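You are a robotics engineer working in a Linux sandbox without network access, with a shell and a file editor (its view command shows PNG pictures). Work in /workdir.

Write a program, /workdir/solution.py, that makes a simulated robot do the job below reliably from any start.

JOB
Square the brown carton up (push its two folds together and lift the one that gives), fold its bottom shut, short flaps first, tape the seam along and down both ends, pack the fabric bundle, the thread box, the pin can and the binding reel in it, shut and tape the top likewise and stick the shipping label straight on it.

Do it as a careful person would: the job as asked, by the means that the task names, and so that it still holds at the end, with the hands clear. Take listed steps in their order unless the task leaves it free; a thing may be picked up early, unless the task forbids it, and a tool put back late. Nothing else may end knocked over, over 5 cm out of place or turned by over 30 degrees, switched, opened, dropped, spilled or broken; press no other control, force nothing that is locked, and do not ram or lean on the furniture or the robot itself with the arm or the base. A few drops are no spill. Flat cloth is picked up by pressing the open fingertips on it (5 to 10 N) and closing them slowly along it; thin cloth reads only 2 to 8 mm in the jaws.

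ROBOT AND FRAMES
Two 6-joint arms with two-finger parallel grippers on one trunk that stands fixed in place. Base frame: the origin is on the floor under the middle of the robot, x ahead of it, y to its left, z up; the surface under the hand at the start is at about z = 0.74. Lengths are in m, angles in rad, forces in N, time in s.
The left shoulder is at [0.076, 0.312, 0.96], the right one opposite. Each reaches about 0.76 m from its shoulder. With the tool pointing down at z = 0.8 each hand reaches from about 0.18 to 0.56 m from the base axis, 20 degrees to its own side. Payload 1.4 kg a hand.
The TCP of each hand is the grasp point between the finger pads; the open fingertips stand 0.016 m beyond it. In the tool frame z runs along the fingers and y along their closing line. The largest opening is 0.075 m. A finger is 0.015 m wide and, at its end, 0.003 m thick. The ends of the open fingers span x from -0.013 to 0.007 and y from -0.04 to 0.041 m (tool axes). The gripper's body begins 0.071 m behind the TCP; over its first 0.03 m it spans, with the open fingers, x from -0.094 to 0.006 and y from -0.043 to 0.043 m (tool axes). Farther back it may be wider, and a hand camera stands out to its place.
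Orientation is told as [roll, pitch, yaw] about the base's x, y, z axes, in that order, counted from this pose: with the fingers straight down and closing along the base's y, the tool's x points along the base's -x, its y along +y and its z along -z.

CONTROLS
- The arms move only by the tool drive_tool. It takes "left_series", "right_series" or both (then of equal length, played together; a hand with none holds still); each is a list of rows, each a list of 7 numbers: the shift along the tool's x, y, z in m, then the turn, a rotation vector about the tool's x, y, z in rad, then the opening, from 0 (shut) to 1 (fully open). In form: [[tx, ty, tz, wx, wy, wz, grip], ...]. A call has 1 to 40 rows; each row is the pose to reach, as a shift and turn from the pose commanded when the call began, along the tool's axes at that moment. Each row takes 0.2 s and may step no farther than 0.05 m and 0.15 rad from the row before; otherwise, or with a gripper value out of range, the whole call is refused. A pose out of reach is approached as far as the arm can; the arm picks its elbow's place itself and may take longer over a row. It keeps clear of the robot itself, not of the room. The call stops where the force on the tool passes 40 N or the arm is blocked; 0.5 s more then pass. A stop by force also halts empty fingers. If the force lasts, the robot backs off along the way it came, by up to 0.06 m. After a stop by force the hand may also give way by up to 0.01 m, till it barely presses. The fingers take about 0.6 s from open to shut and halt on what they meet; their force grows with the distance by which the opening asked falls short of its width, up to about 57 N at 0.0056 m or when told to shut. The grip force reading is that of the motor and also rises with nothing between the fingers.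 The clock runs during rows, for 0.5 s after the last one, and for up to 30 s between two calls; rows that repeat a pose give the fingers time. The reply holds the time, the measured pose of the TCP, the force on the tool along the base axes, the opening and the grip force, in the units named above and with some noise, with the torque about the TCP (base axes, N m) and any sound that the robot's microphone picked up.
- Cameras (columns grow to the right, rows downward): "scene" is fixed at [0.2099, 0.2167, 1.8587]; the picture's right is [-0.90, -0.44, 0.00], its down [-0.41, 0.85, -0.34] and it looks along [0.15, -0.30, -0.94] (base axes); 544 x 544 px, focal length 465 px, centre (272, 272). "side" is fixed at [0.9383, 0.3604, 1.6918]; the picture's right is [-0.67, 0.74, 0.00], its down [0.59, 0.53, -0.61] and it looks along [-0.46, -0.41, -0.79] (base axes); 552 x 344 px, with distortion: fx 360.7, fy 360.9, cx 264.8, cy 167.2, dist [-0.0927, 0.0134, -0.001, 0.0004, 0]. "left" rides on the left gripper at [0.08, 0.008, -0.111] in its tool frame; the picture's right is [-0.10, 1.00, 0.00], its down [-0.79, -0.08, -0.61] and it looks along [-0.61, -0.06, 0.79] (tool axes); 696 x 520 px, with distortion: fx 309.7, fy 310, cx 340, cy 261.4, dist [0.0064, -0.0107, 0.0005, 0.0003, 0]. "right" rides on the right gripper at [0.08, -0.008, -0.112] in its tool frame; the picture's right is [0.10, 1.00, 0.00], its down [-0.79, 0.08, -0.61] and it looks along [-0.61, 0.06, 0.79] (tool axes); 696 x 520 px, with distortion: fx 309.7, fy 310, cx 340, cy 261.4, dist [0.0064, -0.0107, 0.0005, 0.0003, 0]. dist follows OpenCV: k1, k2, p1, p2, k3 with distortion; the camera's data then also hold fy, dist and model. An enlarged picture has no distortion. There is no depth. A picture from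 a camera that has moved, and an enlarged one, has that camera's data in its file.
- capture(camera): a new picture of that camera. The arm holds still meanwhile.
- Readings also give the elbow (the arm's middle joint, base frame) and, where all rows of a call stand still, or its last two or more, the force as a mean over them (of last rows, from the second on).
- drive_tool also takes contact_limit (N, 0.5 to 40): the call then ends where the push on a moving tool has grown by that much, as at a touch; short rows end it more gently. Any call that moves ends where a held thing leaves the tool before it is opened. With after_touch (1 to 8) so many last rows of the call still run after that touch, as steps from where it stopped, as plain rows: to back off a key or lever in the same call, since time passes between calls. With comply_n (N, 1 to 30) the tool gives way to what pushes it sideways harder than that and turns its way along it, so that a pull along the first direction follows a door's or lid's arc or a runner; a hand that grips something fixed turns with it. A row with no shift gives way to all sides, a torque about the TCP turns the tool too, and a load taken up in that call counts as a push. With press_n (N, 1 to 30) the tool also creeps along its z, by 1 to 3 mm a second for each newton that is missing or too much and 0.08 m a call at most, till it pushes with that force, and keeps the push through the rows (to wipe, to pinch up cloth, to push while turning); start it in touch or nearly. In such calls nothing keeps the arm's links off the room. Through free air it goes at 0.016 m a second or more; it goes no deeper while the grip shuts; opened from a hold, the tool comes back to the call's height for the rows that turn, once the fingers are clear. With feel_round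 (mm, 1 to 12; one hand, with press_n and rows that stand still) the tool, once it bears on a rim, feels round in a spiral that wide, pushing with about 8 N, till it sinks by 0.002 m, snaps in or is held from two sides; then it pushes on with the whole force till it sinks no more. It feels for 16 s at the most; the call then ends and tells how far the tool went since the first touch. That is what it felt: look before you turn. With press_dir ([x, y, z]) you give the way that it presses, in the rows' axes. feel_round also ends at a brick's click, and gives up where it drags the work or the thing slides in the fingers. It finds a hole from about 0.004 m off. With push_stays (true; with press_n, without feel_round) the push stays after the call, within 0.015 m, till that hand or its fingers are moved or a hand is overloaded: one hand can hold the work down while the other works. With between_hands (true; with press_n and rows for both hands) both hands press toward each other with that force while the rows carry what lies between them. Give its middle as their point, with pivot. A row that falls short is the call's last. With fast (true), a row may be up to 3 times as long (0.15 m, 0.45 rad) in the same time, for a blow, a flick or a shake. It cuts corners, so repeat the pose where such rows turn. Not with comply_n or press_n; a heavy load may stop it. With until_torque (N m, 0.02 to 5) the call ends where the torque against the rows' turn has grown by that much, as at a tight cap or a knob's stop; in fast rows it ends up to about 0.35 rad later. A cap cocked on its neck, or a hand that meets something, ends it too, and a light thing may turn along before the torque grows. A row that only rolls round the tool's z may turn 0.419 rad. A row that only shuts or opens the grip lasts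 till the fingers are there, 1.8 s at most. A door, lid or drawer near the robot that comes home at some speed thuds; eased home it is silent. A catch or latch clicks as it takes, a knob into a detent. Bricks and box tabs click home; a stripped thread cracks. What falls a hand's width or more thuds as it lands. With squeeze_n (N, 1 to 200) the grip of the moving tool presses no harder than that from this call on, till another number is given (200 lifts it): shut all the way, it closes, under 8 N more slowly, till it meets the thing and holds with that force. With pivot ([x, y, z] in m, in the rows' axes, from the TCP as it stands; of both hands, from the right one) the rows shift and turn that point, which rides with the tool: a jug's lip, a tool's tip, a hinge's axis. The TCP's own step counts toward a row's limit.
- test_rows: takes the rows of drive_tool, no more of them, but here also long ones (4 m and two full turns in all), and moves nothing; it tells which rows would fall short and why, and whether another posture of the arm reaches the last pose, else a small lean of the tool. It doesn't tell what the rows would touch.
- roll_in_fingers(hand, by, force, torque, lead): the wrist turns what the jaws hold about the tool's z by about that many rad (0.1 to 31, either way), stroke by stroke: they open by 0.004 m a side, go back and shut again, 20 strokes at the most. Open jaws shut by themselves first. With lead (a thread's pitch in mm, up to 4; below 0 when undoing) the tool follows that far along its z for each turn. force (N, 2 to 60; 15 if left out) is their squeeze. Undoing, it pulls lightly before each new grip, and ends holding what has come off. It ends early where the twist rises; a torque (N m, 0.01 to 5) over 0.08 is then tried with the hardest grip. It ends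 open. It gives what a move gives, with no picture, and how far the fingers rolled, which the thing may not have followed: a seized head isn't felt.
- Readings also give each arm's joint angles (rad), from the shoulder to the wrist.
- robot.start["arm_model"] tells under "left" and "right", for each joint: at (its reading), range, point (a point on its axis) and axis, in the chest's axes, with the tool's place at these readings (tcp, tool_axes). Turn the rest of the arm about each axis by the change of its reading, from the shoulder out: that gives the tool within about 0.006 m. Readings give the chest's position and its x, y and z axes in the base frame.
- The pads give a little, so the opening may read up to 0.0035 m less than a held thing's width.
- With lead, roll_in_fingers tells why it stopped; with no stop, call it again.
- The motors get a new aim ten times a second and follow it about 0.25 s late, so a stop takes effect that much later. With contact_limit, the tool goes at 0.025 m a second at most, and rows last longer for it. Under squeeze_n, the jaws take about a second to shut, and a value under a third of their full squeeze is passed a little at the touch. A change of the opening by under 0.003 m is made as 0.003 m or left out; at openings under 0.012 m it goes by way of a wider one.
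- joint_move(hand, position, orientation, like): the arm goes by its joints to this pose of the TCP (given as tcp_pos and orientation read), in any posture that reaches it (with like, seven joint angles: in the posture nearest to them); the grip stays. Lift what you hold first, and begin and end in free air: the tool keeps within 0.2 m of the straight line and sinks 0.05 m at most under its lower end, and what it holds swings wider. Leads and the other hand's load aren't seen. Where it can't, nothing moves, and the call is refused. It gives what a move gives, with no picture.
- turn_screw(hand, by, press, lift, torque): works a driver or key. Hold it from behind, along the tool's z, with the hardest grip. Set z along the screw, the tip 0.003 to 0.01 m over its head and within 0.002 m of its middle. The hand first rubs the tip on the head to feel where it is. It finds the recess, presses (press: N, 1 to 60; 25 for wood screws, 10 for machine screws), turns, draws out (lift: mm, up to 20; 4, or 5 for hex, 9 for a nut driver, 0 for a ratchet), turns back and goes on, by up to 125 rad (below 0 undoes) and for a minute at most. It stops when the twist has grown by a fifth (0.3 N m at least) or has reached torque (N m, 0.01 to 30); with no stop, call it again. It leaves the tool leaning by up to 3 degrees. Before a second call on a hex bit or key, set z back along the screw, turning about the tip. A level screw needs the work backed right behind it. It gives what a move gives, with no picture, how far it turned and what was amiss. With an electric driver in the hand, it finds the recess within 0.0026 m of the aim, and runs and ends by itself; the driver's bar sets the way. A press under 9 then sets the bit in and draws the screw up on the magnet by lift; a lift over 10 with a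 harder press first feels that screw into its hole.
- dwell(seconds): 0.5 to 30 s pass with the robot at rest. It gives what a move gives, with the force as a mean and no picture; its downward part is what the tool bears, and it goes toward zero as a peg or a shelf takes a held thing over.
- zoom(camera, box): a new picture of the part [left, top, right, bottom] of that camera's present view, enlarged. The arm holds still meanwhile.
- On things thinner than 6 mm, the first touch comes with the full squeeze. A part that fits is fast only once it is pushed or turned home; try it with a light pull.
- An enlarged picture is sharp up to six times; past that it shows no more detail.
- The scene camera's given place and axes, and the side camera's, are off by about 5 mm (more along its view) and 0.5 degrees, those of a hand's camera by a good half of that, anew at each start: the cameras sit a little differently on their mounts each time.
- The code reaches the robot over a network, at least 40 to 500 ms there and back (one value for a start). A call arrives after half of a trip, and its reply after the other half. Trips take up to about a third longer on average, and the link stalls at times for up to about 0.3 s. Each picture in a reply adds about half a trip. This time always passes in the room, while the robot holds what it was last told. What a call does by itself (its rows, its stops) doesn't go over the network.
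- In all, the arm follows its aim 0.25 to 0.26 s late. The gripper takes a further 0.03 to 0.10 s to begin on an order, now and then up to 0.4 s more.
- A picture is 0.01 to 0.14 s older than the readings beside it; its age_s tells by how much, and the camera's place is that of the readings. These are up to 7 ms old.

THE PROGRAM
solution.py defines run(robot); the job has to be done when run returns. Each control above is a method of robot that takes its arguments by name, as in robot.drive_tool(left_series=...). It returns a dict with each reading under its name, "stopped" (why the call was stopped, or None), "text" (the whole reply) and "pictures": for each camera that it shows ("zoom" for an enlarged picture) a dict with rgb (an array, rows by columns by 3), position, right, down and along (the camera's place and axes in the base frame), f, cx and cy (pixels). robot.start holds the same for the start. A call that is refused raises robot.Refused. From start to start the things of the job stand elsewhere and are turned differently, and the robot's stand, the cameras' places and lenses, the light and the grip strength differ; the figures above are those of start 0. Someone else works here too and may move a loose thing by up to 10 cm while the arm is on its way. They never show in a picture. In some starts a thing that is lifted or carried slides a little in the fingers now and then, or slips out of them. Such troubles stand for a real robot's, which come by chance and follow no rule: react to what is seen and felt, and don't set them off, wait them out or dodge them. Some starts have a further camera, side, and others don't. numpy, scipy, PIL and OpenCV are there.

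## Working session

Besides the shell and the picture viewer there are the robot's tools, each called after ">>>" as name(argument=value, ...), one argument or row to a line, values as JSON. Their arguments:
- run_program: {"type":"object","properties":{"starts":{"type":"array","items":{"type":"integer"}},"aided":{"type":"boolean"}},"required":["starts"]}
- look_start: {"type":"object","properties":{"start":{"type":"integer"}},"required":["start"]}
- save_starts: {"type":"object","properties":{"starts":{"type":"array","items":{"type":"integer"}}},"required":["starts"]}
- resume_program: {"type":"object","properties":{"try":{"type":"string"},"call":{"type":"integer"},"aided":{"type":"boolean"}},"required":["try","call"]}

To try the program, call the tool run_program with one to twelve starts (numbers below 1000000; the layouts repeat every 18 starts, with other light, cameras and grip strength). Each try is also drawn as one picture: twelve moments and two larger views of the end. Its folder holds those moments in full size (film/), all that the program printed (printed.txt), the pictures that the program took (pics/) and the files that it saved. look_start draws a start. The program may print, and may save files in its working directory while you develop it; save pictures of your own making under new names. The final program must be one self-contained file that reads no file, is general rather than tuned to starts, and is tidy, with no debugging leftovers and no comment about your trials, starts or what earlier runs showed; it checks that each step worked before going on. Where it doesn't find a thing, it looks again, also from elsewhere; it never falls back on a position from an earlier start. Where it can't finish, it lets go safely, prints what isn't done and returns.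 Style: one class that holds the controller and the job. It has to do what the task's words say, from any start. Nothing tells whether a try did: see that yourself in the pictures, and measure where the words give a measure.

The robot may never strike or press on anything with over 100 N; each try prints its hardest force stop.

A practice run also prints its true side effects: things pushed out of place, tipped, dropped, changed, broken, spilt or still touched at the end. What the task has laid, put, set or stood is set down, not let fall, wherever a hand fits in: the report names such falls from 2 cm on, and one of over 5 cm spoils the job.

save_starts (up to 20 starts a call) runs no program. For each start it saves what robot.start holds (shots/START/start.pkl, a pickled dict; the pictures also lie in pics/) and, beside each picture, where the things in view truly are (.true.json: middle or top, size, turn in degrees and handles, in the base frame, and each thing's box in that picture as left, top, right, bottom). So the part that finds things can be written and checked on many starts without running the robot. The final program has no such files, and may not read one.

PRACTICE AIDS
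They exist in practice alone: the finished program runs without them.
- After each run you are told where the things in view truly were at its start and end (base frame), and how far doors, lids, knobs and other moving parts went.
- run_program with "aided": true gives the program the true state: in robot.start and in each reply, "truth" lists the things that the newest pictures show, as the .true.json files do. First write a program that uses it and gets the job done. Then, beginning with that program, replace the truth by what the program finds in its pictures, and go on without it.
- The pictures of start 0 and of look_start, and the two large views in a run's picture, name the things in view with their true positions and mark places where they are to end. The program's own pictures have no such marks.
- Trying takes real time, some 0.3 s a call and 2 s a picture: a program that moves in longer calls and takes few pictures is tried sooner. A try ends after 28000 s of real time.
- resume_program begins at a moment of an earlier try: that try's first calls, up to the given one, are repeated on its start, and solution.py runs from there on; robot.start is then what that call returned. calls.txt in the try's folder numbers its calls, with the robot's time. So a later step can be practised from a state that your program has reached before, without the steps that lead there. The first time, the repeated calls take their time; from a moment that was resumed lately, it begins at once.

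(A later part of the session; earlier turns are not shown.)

```bash
cd /workdir && cat src/a_kin.py src/b_vis.py
```

```text
"""Squares a flat carton, tapes its bottom, packs it, tapes its top and labels it.

Lengths are in m, forces in N, joint angles in rad and all other angles in degrees.
A hand's pose is that of its fingertips. The arms are soft, so a force is exerted by
aiming each joint beyond its place by the torque wanted over its stiffness.
"""
import itertools
from collections import namedtuple

import cv2
import numpy as np
from scipy.ndimage import map_coordinates
from scipy.optimize import least_squares
from scipy.spatial.transform import Rotation

# ---------------------------------------------------------------- geometry

X, Y, Z = np.eye(3)
ZERO = np.zeros(3)
DOWN = np.diag([-1., 1., -1.])
TABLE = 0.74

Pose = namedtuple('Pose', 'p R')
# A waypoint: the grip (None keeps it) and the force exerted at the point `at` of the tool.
Way = namedtuple('Way', 'p R grip force at', defaults=(None, ZERO, ZERO))


def vec(*values):
    return np.array(values, float)


def norm(v):
    return np.linalg.norm(v, axis=-1)


def unit(v):
    return v / norm(v)


def sin(degrees):
    return np.sin(np.radians(degrees))


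def cos(degrees):
    return np.cos(np.radians(degrees))


def bearing(v):
    return np.degrees(np.arctan2(v[1], v[0]))


def rotation(vector):
    return cv2.Rodrigues(np.array(vector, float))[0]


def rotation_vector(R):
    return Rotation.from_matrix(R).as_rotvec()


def turn(axis, degrees):
    return rotation(axis * np.radians(degrees))


def pointing(z, x):
    """Tool axes with z as given and x as near as can be to the one given."""
    z = unit(z)
    x = unit(x - z * (x @ z))
    return np.column_stack([x, np.cross(z, x), z])


def lying(x, y, yaw, z=TABLE):
    return Pose(vec(x, y, z), turn(Z, yaw))


def on(frame, local):
    """A pose or waypoint given in a frame, told in the frame's parent."""
    placed = local._replace(p=frame.p + frame.R @ local.p, R=frame.R @ local.R)
    return placed._replace(force=frame.R @ local.force) if isinstance(local, Way) else placed


def inverse(pose):
    return Pose(-pose.R.T @ pose.p, pose.R.T)


def shifted(pose, by, **changes):
    return pose._replace(p=pose.p + by, **changes)


def nudged(pose, error):
    """The pose after a shift and a rotation vector, both along its own axes."""
    return shifted(pose, pose.R @ error[:3], R=pose.R @ rotation(error[3:6]))


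def between(a, b, share):
    return Pose(a.p + (b.p - a.p) * share, rotation(rotation_vector(b.R @ a.R.T) * share) @ a.R)


def carried(frame, balls):
    """Rows of x, y, z and radius, given in a frame, told in the frame's parent."""
    return np.column_stack([frame.p + balls[:, :3] @ frame.R.T, balls[:, 3]])


# ---------------------------------------------------------------- the arms

SIDE = {'left': 1., 'right': -1.}
OTHER = {'left': 'right', 'right': 'left'}
UPPER_ARM, FOREARM, FOREARM_BEND = 0.264, np.hypot(.245, .06), np.arctan2(.06, .245)
WRIST_LINK, WRIST_TO_TIP, TIP_TO_TCP = 0.074, vec(.044, 0, .1823), vec(0, 0, -.016)
FLANGE = np.array([[0, 0, 1.], [0, 1, 0], [-1, 0, 0]])
LOWEST = vec(-2.58, -1.535, FOREARM_BEND + .1, -1.535, .035, -2.059)
HIGHEST = vec(3., 2.059, 3.054, 1.535, 3.106, 2.059)
STIFFNESS = vec(80, 80, 80, 10, 10, 10)
FRICTION_LAG = vec(.004, .011, .010, .007, .007, .007)
JAWS = 0.075
TRUNK = np.array([(.095, y, .855, .07) for y in np.linspace(-.37, .37, 17)])


def base(hand):
    return vec(.06, .3 * SIDE[hand], .96)


def outward(hand, p):
    """The level direction from the arm's base to a point."""
    return unit((p - base(hand)) * vec(1, 1, 0))


def chain(hand, q):
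    """The fingertips' pose, a point on each joint's axis, and these axes."""
    side = SIDE[hand]
    swing = rotation(Z * -side * q[0])
    shoulder = base(hand) + swing[:, 0] * .02
    elbow = shoulder + swing @ vec(np.sin(q[1]), 0, np.cos(q[1])) * UPPER_ARM
    forearm = swing @ rotation(Y * (q[1] + q[2] - np.pi / 2))
    knuckle = elbow + forearm @ vec(.245, 0, .06)
    link = forearm @ rotation(Y * q[3])
    wrist = knuckle + link[:, 0] * WRIST_LINK
    R = link @ rotation(Z * side * (q[4] - np.pi / 2)) @ rotation(X * -side * q[5]) @ FLANGE
    points = np.array([base(hand), shoulder, elbow, knuckle, wrist, wrist])
    axes = np.array([-side * Z, *[swing[:, 1]] * 3, side * link[:, 2], -side * R[:, 2]])
    return Pose(wrist + R @ WRIST_TO_TIP, R), points, axes


def forward(hand, q):
    return chain(hand, q)[0]


def truly(hand, q, error):
    """The fingertips' pose at these readings, given the errors of the joints, the base and the tool."""
    pose = forward(hand, q + error[:6])
    return shifted(pose, error[6:9] + pose.R @ error[9:12])


def solve(hand, pose):
    """Joint angles for a pose; they lie outside their ranges where it is out of reach."""
    side = SIDE[hand]
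    wrist = pose.p - pose.R @ WRIST_TO_TIP - base(hand)
    yaw = np.arctan2(wrist[1], wrist[0])
    R = rotation(Z * -yaw) @ pose.R
    swerve, pitch = np.arcsin(np.clip(R[1, 2], -1, 1)), np.arctan2(-R[2, 2], R[0, 2])
    rest = (rotation(Y * pitch) @ rotation(Z * swerve)).T @ R @ FLANGE.T
    out = np.hypot(wrist[0], wrist[1]) - .02 - WRIST_LINK * np.cos(pitch)
    up = wrist[2] + WRIST_LINK * np.sin(pitch)
    bend = np.arccos(np.clip((out ** 2 + up ** 2 - UPPER_ARM ** 2 - FOREARM ** 2)
                             / (2 * UPPER_ARM * FOREARM), -1, 1))
    lift = np.arctan2(out, up) - np.arctan2(FOREARM * np.sin(bend), UPPER_ARM + FOREARM * np.cos(bend))
    elbow = bend + FOREARM_BEND
    return vec(-side * yaw, lift, elbow, pitch - lift - elbow + np.pi / 2,
               side * swerve + np.pi / 2, -side * np.arctan2(rest[2, 1], rest[1, 1]))


def margin(hand, *poses):
    """How far (rad) the joints stay from their limits in all of these poses."""
    q = np.array([solve(hand, pose) for pose in poses])
    return min((q - LOWEST).min(), (HIGHEST - q).min())


def eased(hand, way):
    """The waypoint with the tool leant outward, and rolled, as far as the arm's reach asks for."""
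    for lean in range(0, 60, 2):
        leant = way._replace(R=turn(np.cross(outward(hand, way.p), Z), lean) @ way.R)
        roll = solve(hand, leant)[5]
        leant = leant._replace(R=leant.R @ rotation(Z * SIDE[hand] * (roll - np.clip(roll, -1.95, 1.95))))
        if margin(hand, leant) > .06:
            return leant
    return way


FINGER_BALLS = np.array([(0, -.004, .004), (-.004, -.02, .007), (-.008, -.036, .011), (-.028, -.036, .008),
                         (-.008, -.064, .015), (-.035, -.061, .014), (-.06, -.068, .013), (-.082, -.074, .011)])
PALM_BALLS = np.array([(x, y, -.091, .014) for x in (-.005, -.031, -.057, -.083) for y in (-.032, 0, .032)]
                      + [(-.044, 0, z, .033) for z in (-.121, -.151, -.182, -.216)]
                      + [(x, 0, -.134, .007) for x in (0, .025, .05, .075)] + [(.092, 0, -.136, .016)])


def hand_balls(pose, grip):
    """Balls that cover the gripper and its camera."""
    x, z, r = FINGER_BALLS.T
    fingers = [np.column_stack([x, side * (grip * JAWS / 2 + r * .8), z, r]) for side in (1, -1)]
    return carried(pose, np.vstack([*fingers, PALM_BALLS]))


def arm_balls(hand, q, grip):
    """Balls that cover the whole arm."""
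    pose, (_, shoulder, elbow, knuckle, wrist, _), axes = chain(hand, q)
    links = [(*(shoulder + (elbow - shoulder) * t), .04) for t in (.5, .75, 1)]
    links += [(*(elbow + (knuckle - elbow) * t), .033) for t in np.arange(1, 6) / 6]
    links += [(*knuckle, .045), (*(knuckle + wrist) / 2, .035)]
    links += [(*(wrist + axes[4] * SIDE[hand] * d), .032) for d in (.035, .068)]
    return np.vstack([hand_balls(pose, grip), links])


def ball_gap(a, b):
    return (norm(a[:, None, :3] - b[None, :, :3]) - a[:, None, 3] - b[None, :, 3]).min()


def level_gap(a, b):
    return ball_gap(a * vec(1, 1, 0, 1), b * vec(1, 1, 0, 1))


def post_gap(balls, posts):
    """The least distance between balls and upright cylinders (x, y, top, radius)."""
    aside = norm(balls[:, None, :2] - posts[None, :, :2]) - posts[None, :, 3]
    above = balls[:, None, 2] - posts[None, :, 2]
    outside = np.hypot(np.maximum(aside, 0), np.maximum(above, 0))
    return (outside + np.minimum(np.maximum(aside, above), 0) - balls[:, None, 3]).min()


# ---------------------------------------------------------------- the things

# The carton's frame lies in the middle of its walls, with y along its length and z toward
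# the flaps that are up. Its walls, and their flaps, go round as near, left, far, right.
Carton = namedtuple('Carton', 'p R skew up down')
HALF_LENGTH, HALF_WIDTH, HALF_HEIGHT, FLAP, CARD = .1015, .078, .0435, .0784, .0035
NEAR, LEFT, FAR, RIGHT = range(4)
END = {'left': LEFT, 'right': RIGHT}
OPEN, SHUT = (0, 0, 0, 0), (90, 90, 90, 90)
ON_ITS_SIDE = np.column_stack([Z, Y, -X])

GUN, LABEL = 'tape gun', 'shipping label'
ITEMS = {'fabric bundle': vec(.104, .053, .033), 'thread box': vec(.09, .046, .03),
         'pin can': vec(.052, .052, .026), 'binding reel': vec(.055, .055, .034)}
LABEL_SIZE, LABEL_HEIGHT = vec(.114, .076, 0), .075
# The gun's frame lies on the table under the handle's front end, with x toward the roller.
GUN_MIDDLE, GUN_WEIGHT, HANDLE_WIDTH = .029, 3.9, .022
GUN_ROLL, GUN_ROLLER, ROLLER_RADIUS = vec(.06, .029, GUN_MIDDLE), vec(.167, -.03, GUN_MIDDLE), .012

# Upright cylinders (x, y, top, radius) that cover each thing; the label's cover its feeder.
POSTS = {name: np.array([(x * (length - width) * .55, 0, height, width * (.5 if length == width else .58))
                         for x in (-1, 0, 1)]) for name, (length, width, height) in ITEMS.items()}
POSTS[GUN] = np.array([(x, 0, .045, .014) for x in np.linspace(-.117, 0, 7)]
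                      + [(.06, .029, .058, .054), (.125, -.005, .055, .022), (.16, -.022, .058, .02)])
POSTS[LABEL] = np.array([(x, y, LABEL_HEIGHT, .02) for x in np.linspace(-.04, .07, 5)
                         for y in np.linspace(-.044, .044, 4)])
# Balls that cover each thing while it is carried.
BALLS = {name: posts * vec(1, 1, .5, 1) for name, posts in POSTS.items()}
BALLS[LABEL] = np.array([(x, y, LABEL_HEIGHT, .01) for x in (-.04, 0, .05) for y in (-.03, .03)])


def standing(x, y, yaw, skew=90, up=OPEN, down=OPEN):
    height = HALF_HEIGHT + (FLAP if down == OPEN else CARD / 2)
    return Carton(*lying(x, y, yaw, TABLE + height), skew, up, down)


def on_its_side(x, y, yaw, skew, down=OPEN):
    """The carton on a long wall with open flaps toward the robot; at a skew of 2 it is flat."""
    height = HALF_WIDTH * sin(skew) + CARD
    return Carton(vec(x, y, TABLE + height), turn(Z, yaw) @ ON_ITS_SIDE, skew, OPEN, down)


def heading(carton):
    return bearing(np.cross(carton.R[:, 1], Z))


def changed(carton, dx, dy, yaw, skew=0):
    """The carton slid, turned and sheared by so much, still resting on the table."""
    rise = HALF_WIDTH * (sin(carton.skew + skew) - sin(carton.skew)) * carton.R[2, 0]
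    return shifted(carton, vec(dx, dy, rise), R=turn(Z, yaw) @ carton.R, skew=carton.skew + skew)


def rim(carton):
    """The frame in the middle between the hinges of the upper long flaps."""
    return on(carton, Pose(Z * HALF_HEIGHT, np.eye(3)))


def blocks_on(frame, blocks):
    """Blocks, each a middle and three half edges, given in a frame, told in its parent."""
    placed = np.array(blocks) @ frame.R.T
    placed[:, 0] += frame.p
    return placed


def hinge(carton, wall):
    """The frame in the middle of a wall's upper crease, with x inward and z up."""
    if wall in (NEAR, FAR):
        middle = vec(sin(carton.skew), -cos(carton.skew), 0) * HALF_WIDTH * (wall - 1)
        return on(carton, lying(*middle[:2], 90 * wall, HALF_HEIGHT))
    return on(carton, lying(0, HALF_LENGTH * (2 - wall), carton.skew + 90 * (wall + 1), HALF_HEIGHT - CARD))


def panels(carton):
    """The carton's walls and flaps as blocks."""
    blocks = []
    for wall in (NEAR, LEFT, FAR, RIGHT):
        half, height = (HALF_WIDTH, HALF_HEIGHT - CARD) if wall % 2 else (HALF_LENGTH, HALF_HEIGHT)
        middle = vec(-CARD / 2, 0, -height)
        local = [(middle, Y * half, Z * height, X * CARD / 2)]
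        for end, angle in ((Z, carton.up[wall]), (-Z, carton.down[wall])):
            flap, face = end * cos(angle) + X * sin(angle), end * sin(angle) - X * cos(angle)
            local.append((middle + end * height + flap * FLAP / 2, Y * (half - .003),
                          flap * FLAP / 2, face * CARD / 2))
        blocks.append(blocks_on(hinge(carton, wall), local))
    return np.vstack(blocks)


def carton_posts(carton):
    grid = np.array([(1, a, b, 0) for a in np.linspace(-.9, .9, 7) for b in (-1, 0, 1)])
    points = (grid @ panels(carton)).reshape(-1, 3)
    return np.column_stack([points, np.full(len(points), .01)])


# ---------------------------------------------------------------- pictures

# A picture, balanced so that the table is white, with its camera's pose (right, down, along) and lens.
View = namedtuple('View', 'p R focal centre bend image')
# A picture redrawn as seen from straight above: rows run along x and columns along y, 1 mm apart.
Plan = namedtuple('Plan', 'corner image')

CORNERS = np.array([(1, *signs) for signs in itertools.product((-1, 1), repeat=3)])
EDGE_MARKS = [(np.insert(vec(1, *signs), axis, t), np.eye(4)[axis]) for axis, count in ((1, 18), (2, 8))
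              for signs in itertools.product((-1, 1), repeat=2) for t in np.linspace(-.9, .9, count)]
OPEN_TIPS = np.array([(.007, -.039, .001), (.007, .039, .001)])
EDGE_POINTS, EDGE_RUNS = np.array(EDGE_MARKS).swapaxes(0, 1)


def table_colour(rgb):
    pixels = rgb[::4, ::4].reshape(-1, 3).astype(float)
    grey = pixels[np.ptp(pixels, axis=1) < .22 * pixels.max(1)]
    if len(grey) < 50:
        return np.full(3, 180.)
    return np.median(grey[grey.sum(1) >= .7 * np.percentile(grey.sum(1), 90)], axis=0)


def view_of(picture):
    rgb = np.asarray(picture['rgb'])
    axes = Rotation.from_matrix(np.column_stack([picture[k] for k in ('right', 'down', 'along')])).as_matrix()
    return View(vec(*picture['position']), axes, vec(picture['f'], picture.get('fy', picture['f'])),
                vec(picture['cx'], picture['cy']) - .5, tuple(picture.get('dist', (0, 0)))[:2],
                (rgb / table_colour(rgb)).astype(np.float32))


def project(view, points):
    local = (points - view.p) @ view.R
    flat = np.clip(local[..., :2] / np.maximum(local[..., 2:], 1e-3), -1.5, 1.5)
    square = (flat ** 2).sum(-1, keepdims=True)
    return flat * (1 + view.bend[0] * square + view.bend[1] * square ** 2) * view.focal + view.centre


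def ground(view, pixels, z):
    """Where the rays through these pixels meet the level z."""
    flat = (pixels - view.centre) / view.focal
    rays = np.concatenate([flat, np.ones_like(flat[..., :1])], -1) @ view.R.T
    return view.p + rays * (z - view.p[2]) / np.minimum(rays[..., 2:], -1e-3)


def sample(image, pixels, order=1, outside=0):
    return map_coordinates(image, [pixels[..., 1], pixels[..., 0]], order=order, cval=outside)


def plan_of(view, middle, half, z):
    corner = middle[:2] - half
    x, y = np.meshgrid(*[c + np.arange(round(h * 2000)) / 1000 for c, h in zip(corner, half)], indexing='ij')
    pixels = project(view, np.stack([x, y, np.full_like(x, z)], -1)).astype(np.float32)
    return Plan(corner, cv2.remap(view.image, pixels, None, cv2.INTER_LINEAR))


def shares(image):
    """The shares of red, green and blue in each pixel, and its brightness."""
    smooth = cv2.GaussianBlur(image, (0, 0), .8)
    total = smooth.sum(2) + .05
    return (*np.moveaxis(smooth, 2, 0) / total, total / 3)


def brownness(image):
    r, g, b, _ = shares(image)
    return np.clip(np.minimum(r - g, g - b) / .07 - .15, 0, 1)


def bare(image):
    r, g, b, light = shares(image)
    return (np.ptp([r, g, b], axis=0) < .05) & (light > .62)


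def disc(diameter):
    return cv2.getStructuringElement(cv2.MORPH_ELLIPSE, (diameter, diameter))


def patches(plan, mask, bridge=3):
    """The pose, with x along the longer side, and the size of the rectangle round each patch."""
    mask = cv2.morphologyEx(mask.astype(np.uint8), cv2.MORPH_OPEN, np.ones((2, 2)))
    count, labels, stats, _ = cv2.connectedComponentsWithStats(cv2.dilate(mask, disc(bridge)))
    for i in range(1, count):
        if stats[i, cv2.CC_STAT_AREA] > 300:
            points = np.argwhere((labels == i) & (mask > 0)).astype(np.float32) - .5
            middle, size, angle = cv2.minAreaRect(points)
            pose = lying(*(plan.corner + vec(*middle) / 1000), angle + 90 * (size[1] > size[0]))
            yield pose, vec(max(size), min(size)) / 1000


def patch_like(plan, mask, size, bridge=3, slack=.022):
    """The pose of the patch that has about this size, or None."""
    misfits = [(abs(found - size[:2] - .003).max(), pose) for pose, found in patches(plan, mask, bridge)]
    misfit, pose = min(misfits, key=lambda pair: pair[0], default=(1, None))
    return pose if misfit < slack else None


def bright_disc(plan, radius):
    """The pose of a printed disc that is brighter than what lies all round it, or None."""
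    light = cv2.GaussianBlur(plan.image[..., 1], (0, 0), 1)
    score = np.zeros_like(light)
    for angle in range(0, 360, 10):
        inner, outer = (np.roll(light, (-round(r * cos(angle)), -round(r * sin(angle))), (0, 1))
                        for r in (radius * 1000 - 2.5, radius * 1000 + 2.5))
        score += np.clip((inner - outer) / .06, -1, 1) / 36
    score *= cv2.erode(light, disc(25)) < .85 * cv2.dilate(light, disc(25))
    score *= cv2.blur(plan.image.min(2), (31, 31)) > .75
    score = cv2.GaussianBlur(score, (0, 0), 1)
    best = np.unravel_index(score.argmax(), score.shape)
    return lying(*(plan.corner + vec(*best) / 1000), 0) if score[best] > .7 else None


def detect_item(name, view, middle, half, floor=TABLE):
    size = ITEMS[name]
    if name == 'binding reel':
        return bright_disc(plan_of(view, middle, half, floor + size[2]), size[0] / 2)
    plan = plan_of(view, middle, half, floor + size[2] * (1 if name == 'fabric bundle' else .55))
    r, g, b, light = shares(plan.image)
    if name == 'fabric bundle':
        return patch_like(plan, (b - g > .025) & (r - g > .08) & (r > b) & (light > .55), size, 51)
    if name == 'thread box':
        return patch_like(plan, g - np.maximum(r, b) > .025, size, 45)
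    return patch_like(plan, b - np.maximum(r, g) > .06, size, 15, .014)


def detect_gun(view, middle, half):
    def red_part(z, size):
        plan = plan_of(view, middle, half, TABLE + z)
        r, g, b, _ = shares(plan.image)
        return patch_like(plan, (r - np.maximum(g, b) > .2) & (abs(g - b) < .08), size, slack=.018)

    hub, handle = red_part(.055, vec(.073, .073)), red_part(GUN_MIDDLE, vec(.13, .03))
    if hub is None or handle is None:
        return None
    along = handle.R[:, 0] * np.sign((hub.p - handle.p) @ handle.R[:, 0])
    origin = handle.p + along * ((hub.p - handle.p) @ along - GUN_ROLL[0])
    gun = lying(*origin[:2], bearing(along))
    return gun if norm((on(inverse(gun), hub).p - GUN_ROLL)[:2]) < .012 else None


def detect_label(view, middle, half):
    """The label, bright with the dark feeder on three sides; x points away from its free end."""
    plan = plan_of(view, middle, half, TABLE + LABEL_HEIGHT)
    light = plan.image.mean(2)[::3, ::3]
    dark = ((light < .6) & (light > .02)).astype(np.float32)
    grid = np.dstack([*np.mgrid[-30:31, -30:31] * .003, np.zeros((61, 61))])
    found = []
    for yaw in range(-90, 91, 6):
        x, y, _ = np.moveaxis(grid @ turn(Z, yaw), 2, 0)
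        paper = (abs(x) < .057) & (abs(y) < .038)
        feeder = (x > -.025) & (x < .075) & (abs(y) < .056) & ~paper
        score = cv2.filter2D(dark, -1, feeder / feeder.sum() - paper / paper.sum())
        found.append((score.max(), *np.unravel_index(score.argmax(), score.shape), yaw))
    score, *cell, yaw = max(found)
    if score < .55:
        return None
    label = fit_label(view, lying(*(plan.corner + vec(*cell) * .003), yaw, TABLE + LABEL_HEIGHT))
    return label and shifted(label, -Z * LABEL_HEIGHT)


def detect(name, view, middle, half):
    if name == GUN:
        return detect_gun(view, middle, half)
    return detect_label(view, middle, half) if name == LABEL else detect_item(name, view, middle, half)


def silhouette(view, blocks, shrink=1):
    mask = np.zeros([n // shrink for n in view.image.shape[:2]], np.uint8)
    for corners in (project(view, CORNERS @ blocks) + .5) / shrink - .5:
        cv2.fillConvexPoly(mask, cv2.convexHull(np.int32(corners * 16)), 1, shift=4)
    return mask


def edge_points(blocks):
    return (EDGE_POINTS @ blocks).reshape(-1, 3)


def match_outline(view, blocks, inside, shade, usable, reach):
    """Which edge points lie on the blocks' outline, the edge found beside each, and its normal.

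    `inside` is high on the thing; `shade` also falls at its edge and tells where exactly.
    """
    points, mask = edge_points(blocks), silhouette(view, blocks)
    pixels = project(view, points)
    run = project(view, points + (EDGE_RUNS @ blocks).reshape(-1, 3) * .01) - pixels
    normals = run[:, ::-1] * vec(1, -1) / (norm(run)[:, None] + 1e-9)
    ahead, behind = (sample(mask, pixels + normals * d, 0, 1) for d in (1.5, -1.5))
    which = np.flatnonzero(ahead != behind)
    normals = (normals * np.where(ahead, -1, 1)[:, None])[which, None]
    steps = np.arange(-reach, reach + .1, .25 if reach < 4 else 1)
    line = pixels[which, None] + steps[None, :, None] * normals
    fall = sample(inside, line - normals * 2) - sample(inside, line + normals * 2)
    fall *= sample(usable, line + normals * 4, 0) * (fall > .35)
    if reach < 4:
        fall = (fall > 0) * (sample(shade, line - normals * .7) - sample(shade, line + normals * .7))
    found = fall.max(1, initial=0) > .03
    best = (fall * (1 - .4 * abs(steps) / reach)).argmax(1)
    return which[found], line[np.arange(len(best)), best][found], normals[found, 0]


def misses(view, points, match):
    which, edges, normals = match
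    return ((project(view, points[which]) - edges) * normals).sum(1)


def fit_outline(view, shape, spread, inside, shade, usable, reaches):
    """The parameters for which the blocks `shape(parameters)` have the outline seen, and their match."""
    x = np.zeros(len(spread))
    for reach in reaches:
        match = match_outline(view, shape(x), inside, shade, usable, reach)
        x = least_squares(lambda x: np.r_[misses(view, edge_points(shape(x)), match), x / spread * reach / 5],
                          x, loss='soft_l1', f_scale=max(reach / 8, .5), x_scale=spread, max_nfev=12).x
    return x, match


def fit_label(view, guess):
    """The pose of a level label near the guess, against a darker ground, or None."""
    def placed(x):
        return on(guess, lying(*x, 0))

    def shape(x):
        return blocks_on(placed(x), [np.vstack([ZERO, np.diag(LABEL_SIZE / 2)])])

    blue = cv2.GaussianBlur(view.image[..., 2], (0, 0), .7)
    size = round(.007 * view.focal[0] / norm(view.p - guess.p)) | 1
    paper = np.clip(cv2.morphologyEx(blue, cv2.MORPH_CLOSE, disc(size)) * 2.5 - 1.5, 0, 1)
    x, match = fit_outline(view, shape, vec(.02, .02, 15), paper, blue, np.ones_like(blue),
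                           (size * 2, size * 2, size, 3, 2))
    good = abs(misses(view, edge_points(shape(x)), match)) < max(1.5, size / 4)
    return placed(x) if good.sum() > 45 else None


def best_shift(view, blocks, evidence, far):
    """The level shift, up to `far`, that lays the blocks on the most evidence, and how much that is."""
    middle = blocks[:, 0].mean(0)
    mask = silhouette(view, blocks, 2)
    left, top, width, height = cv2.boundingRect(mask)
    if width == 0:
        return ZERO, -np.inf
    pad = int(far * view.focal[0] / norm(view.p - middle) / 2) + 1
    window = np.pad(evidence, pad)[top:top + height + 2 * pad, left:left + width + 2 * pad]
    scores = cv2.matchTemplate(window, mask[top:top + height, left:left + width].astype(np.float32), cv2.TM_CCORR)
    _, score, _, place = cv2.minMaxLoc(scores)
    return ground(view, project(view, middle) + (vec(*place) - pad) * 2, middle[2]) - middle, score


def card_edges(view):
    return brownness(view.image), -cv2.GaussianBlur(view.image[..., 2], (0, 0), .7)


def fit_carton(view, guesses, usable, far):
    """The carton that explains the picture best, and how well, from 0 to 1."""
    brown, shade = card_edges(view)
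    evidence = cv2.resize(((2 * brown - .8) * usable).astype(np.float32), None, fx=.5, fy=.5,
                          interpolation=cv2.INTER_AREA)
    evidence = cv2.GaussianBlur(evidence, (0, 0), 1)
    tried = [(*best_shift(view, panels(guess), evidence, far), guess) for guess in guesses]
    fits = []
    for shift, _, guess in sorted(tried, key=lambda t: -t[1])[:3]:
        start = shifted(guess, shift)
        shears = guess.skew > 3 and guess.up == guess.down == OPEN
        x, _ = fit_outline(view, lambda x: panels(changed(start, *x)), vec(.02, .02, 10, 10)[:3 + shears],
                           brown, shade, usable, (12, 8, 5, 3))
        carton = changed(start, *x)
        mask = silhouette(view, panels(carton))
        near = cv2.dilate(mask, disc(41)) * usable
        fits.append((carton, (brown * mask * near).sum() / ((np.maximum(brown, mask) * near).sum() + 100)))
    return max(fits, key=lambda fit: fit[1])


def table_edge(plan):
    """The line x = a + b * y along which the table ends toward the robot, as (a, b)."""
    mask = cv2.morphologyEx(bare(plan.image).astype(np.uint8), cv2.MORPH_OPEN, disc(15))[:, ::10]
    x = plan.corner[0] + mask.argmax(0)[mask.any(0)] / 1000
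    y = plan.corner[1] + np.flatnonzero(mask.any(0)) / 100
    lines = itertools.product(np.arange(.2, .45, .003), np.arange(-.4, .4, .01))
    return max(lines, key=lambda line: np.maximum(.006 - abs(line[0] + line[1] * y - x), 0).sum())


def fingertips(views, expected):
    """The pixels of the dark fingers' tips, which stay in place in all of a hand's views."""
    light, tips = np.percentile([view.image[..., 0] for view in views], 85, axis=0), []
    for left, top in expected.round().astype(int) - 18:
        window = light[top:top + 37, left:left + 37]
        dark = np.argwhere(window <= (window.min() + window[0].mean()) / 2)
        tips.append(dark[dark[:, 0] <= dark[0, 0] + 1].mean(0)[::-1] + (left, top - 1))
    return np.array(tips)


def likeness(known, seen, usable):
    """The best correlation of a plan's image with a slightly larger one, over all shifts."""
    known, seen = (cv2.GaussianBlur(image, (0, 0), 1.5) for image in (known, seen))
    rows, columns = known.shape[:2]
    scores = [0]
    for i, j in itertools.product(range(0, seen.shape[0] - rows + 1, 2), repeat=2):
        mask = usable[i:i + rows, j:j + columns]
        if mask.sum() > 200:
            a, b = known[mask], seen[i:i + rows, j:j + columns][mask]
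            a, b = (a - a.mean(0)).ravel(), (b - b.mean(0)).ravel()
            scores.append(a @ b / (norm(a) * norm(b) + 1e-6))
    return max(scores)
```

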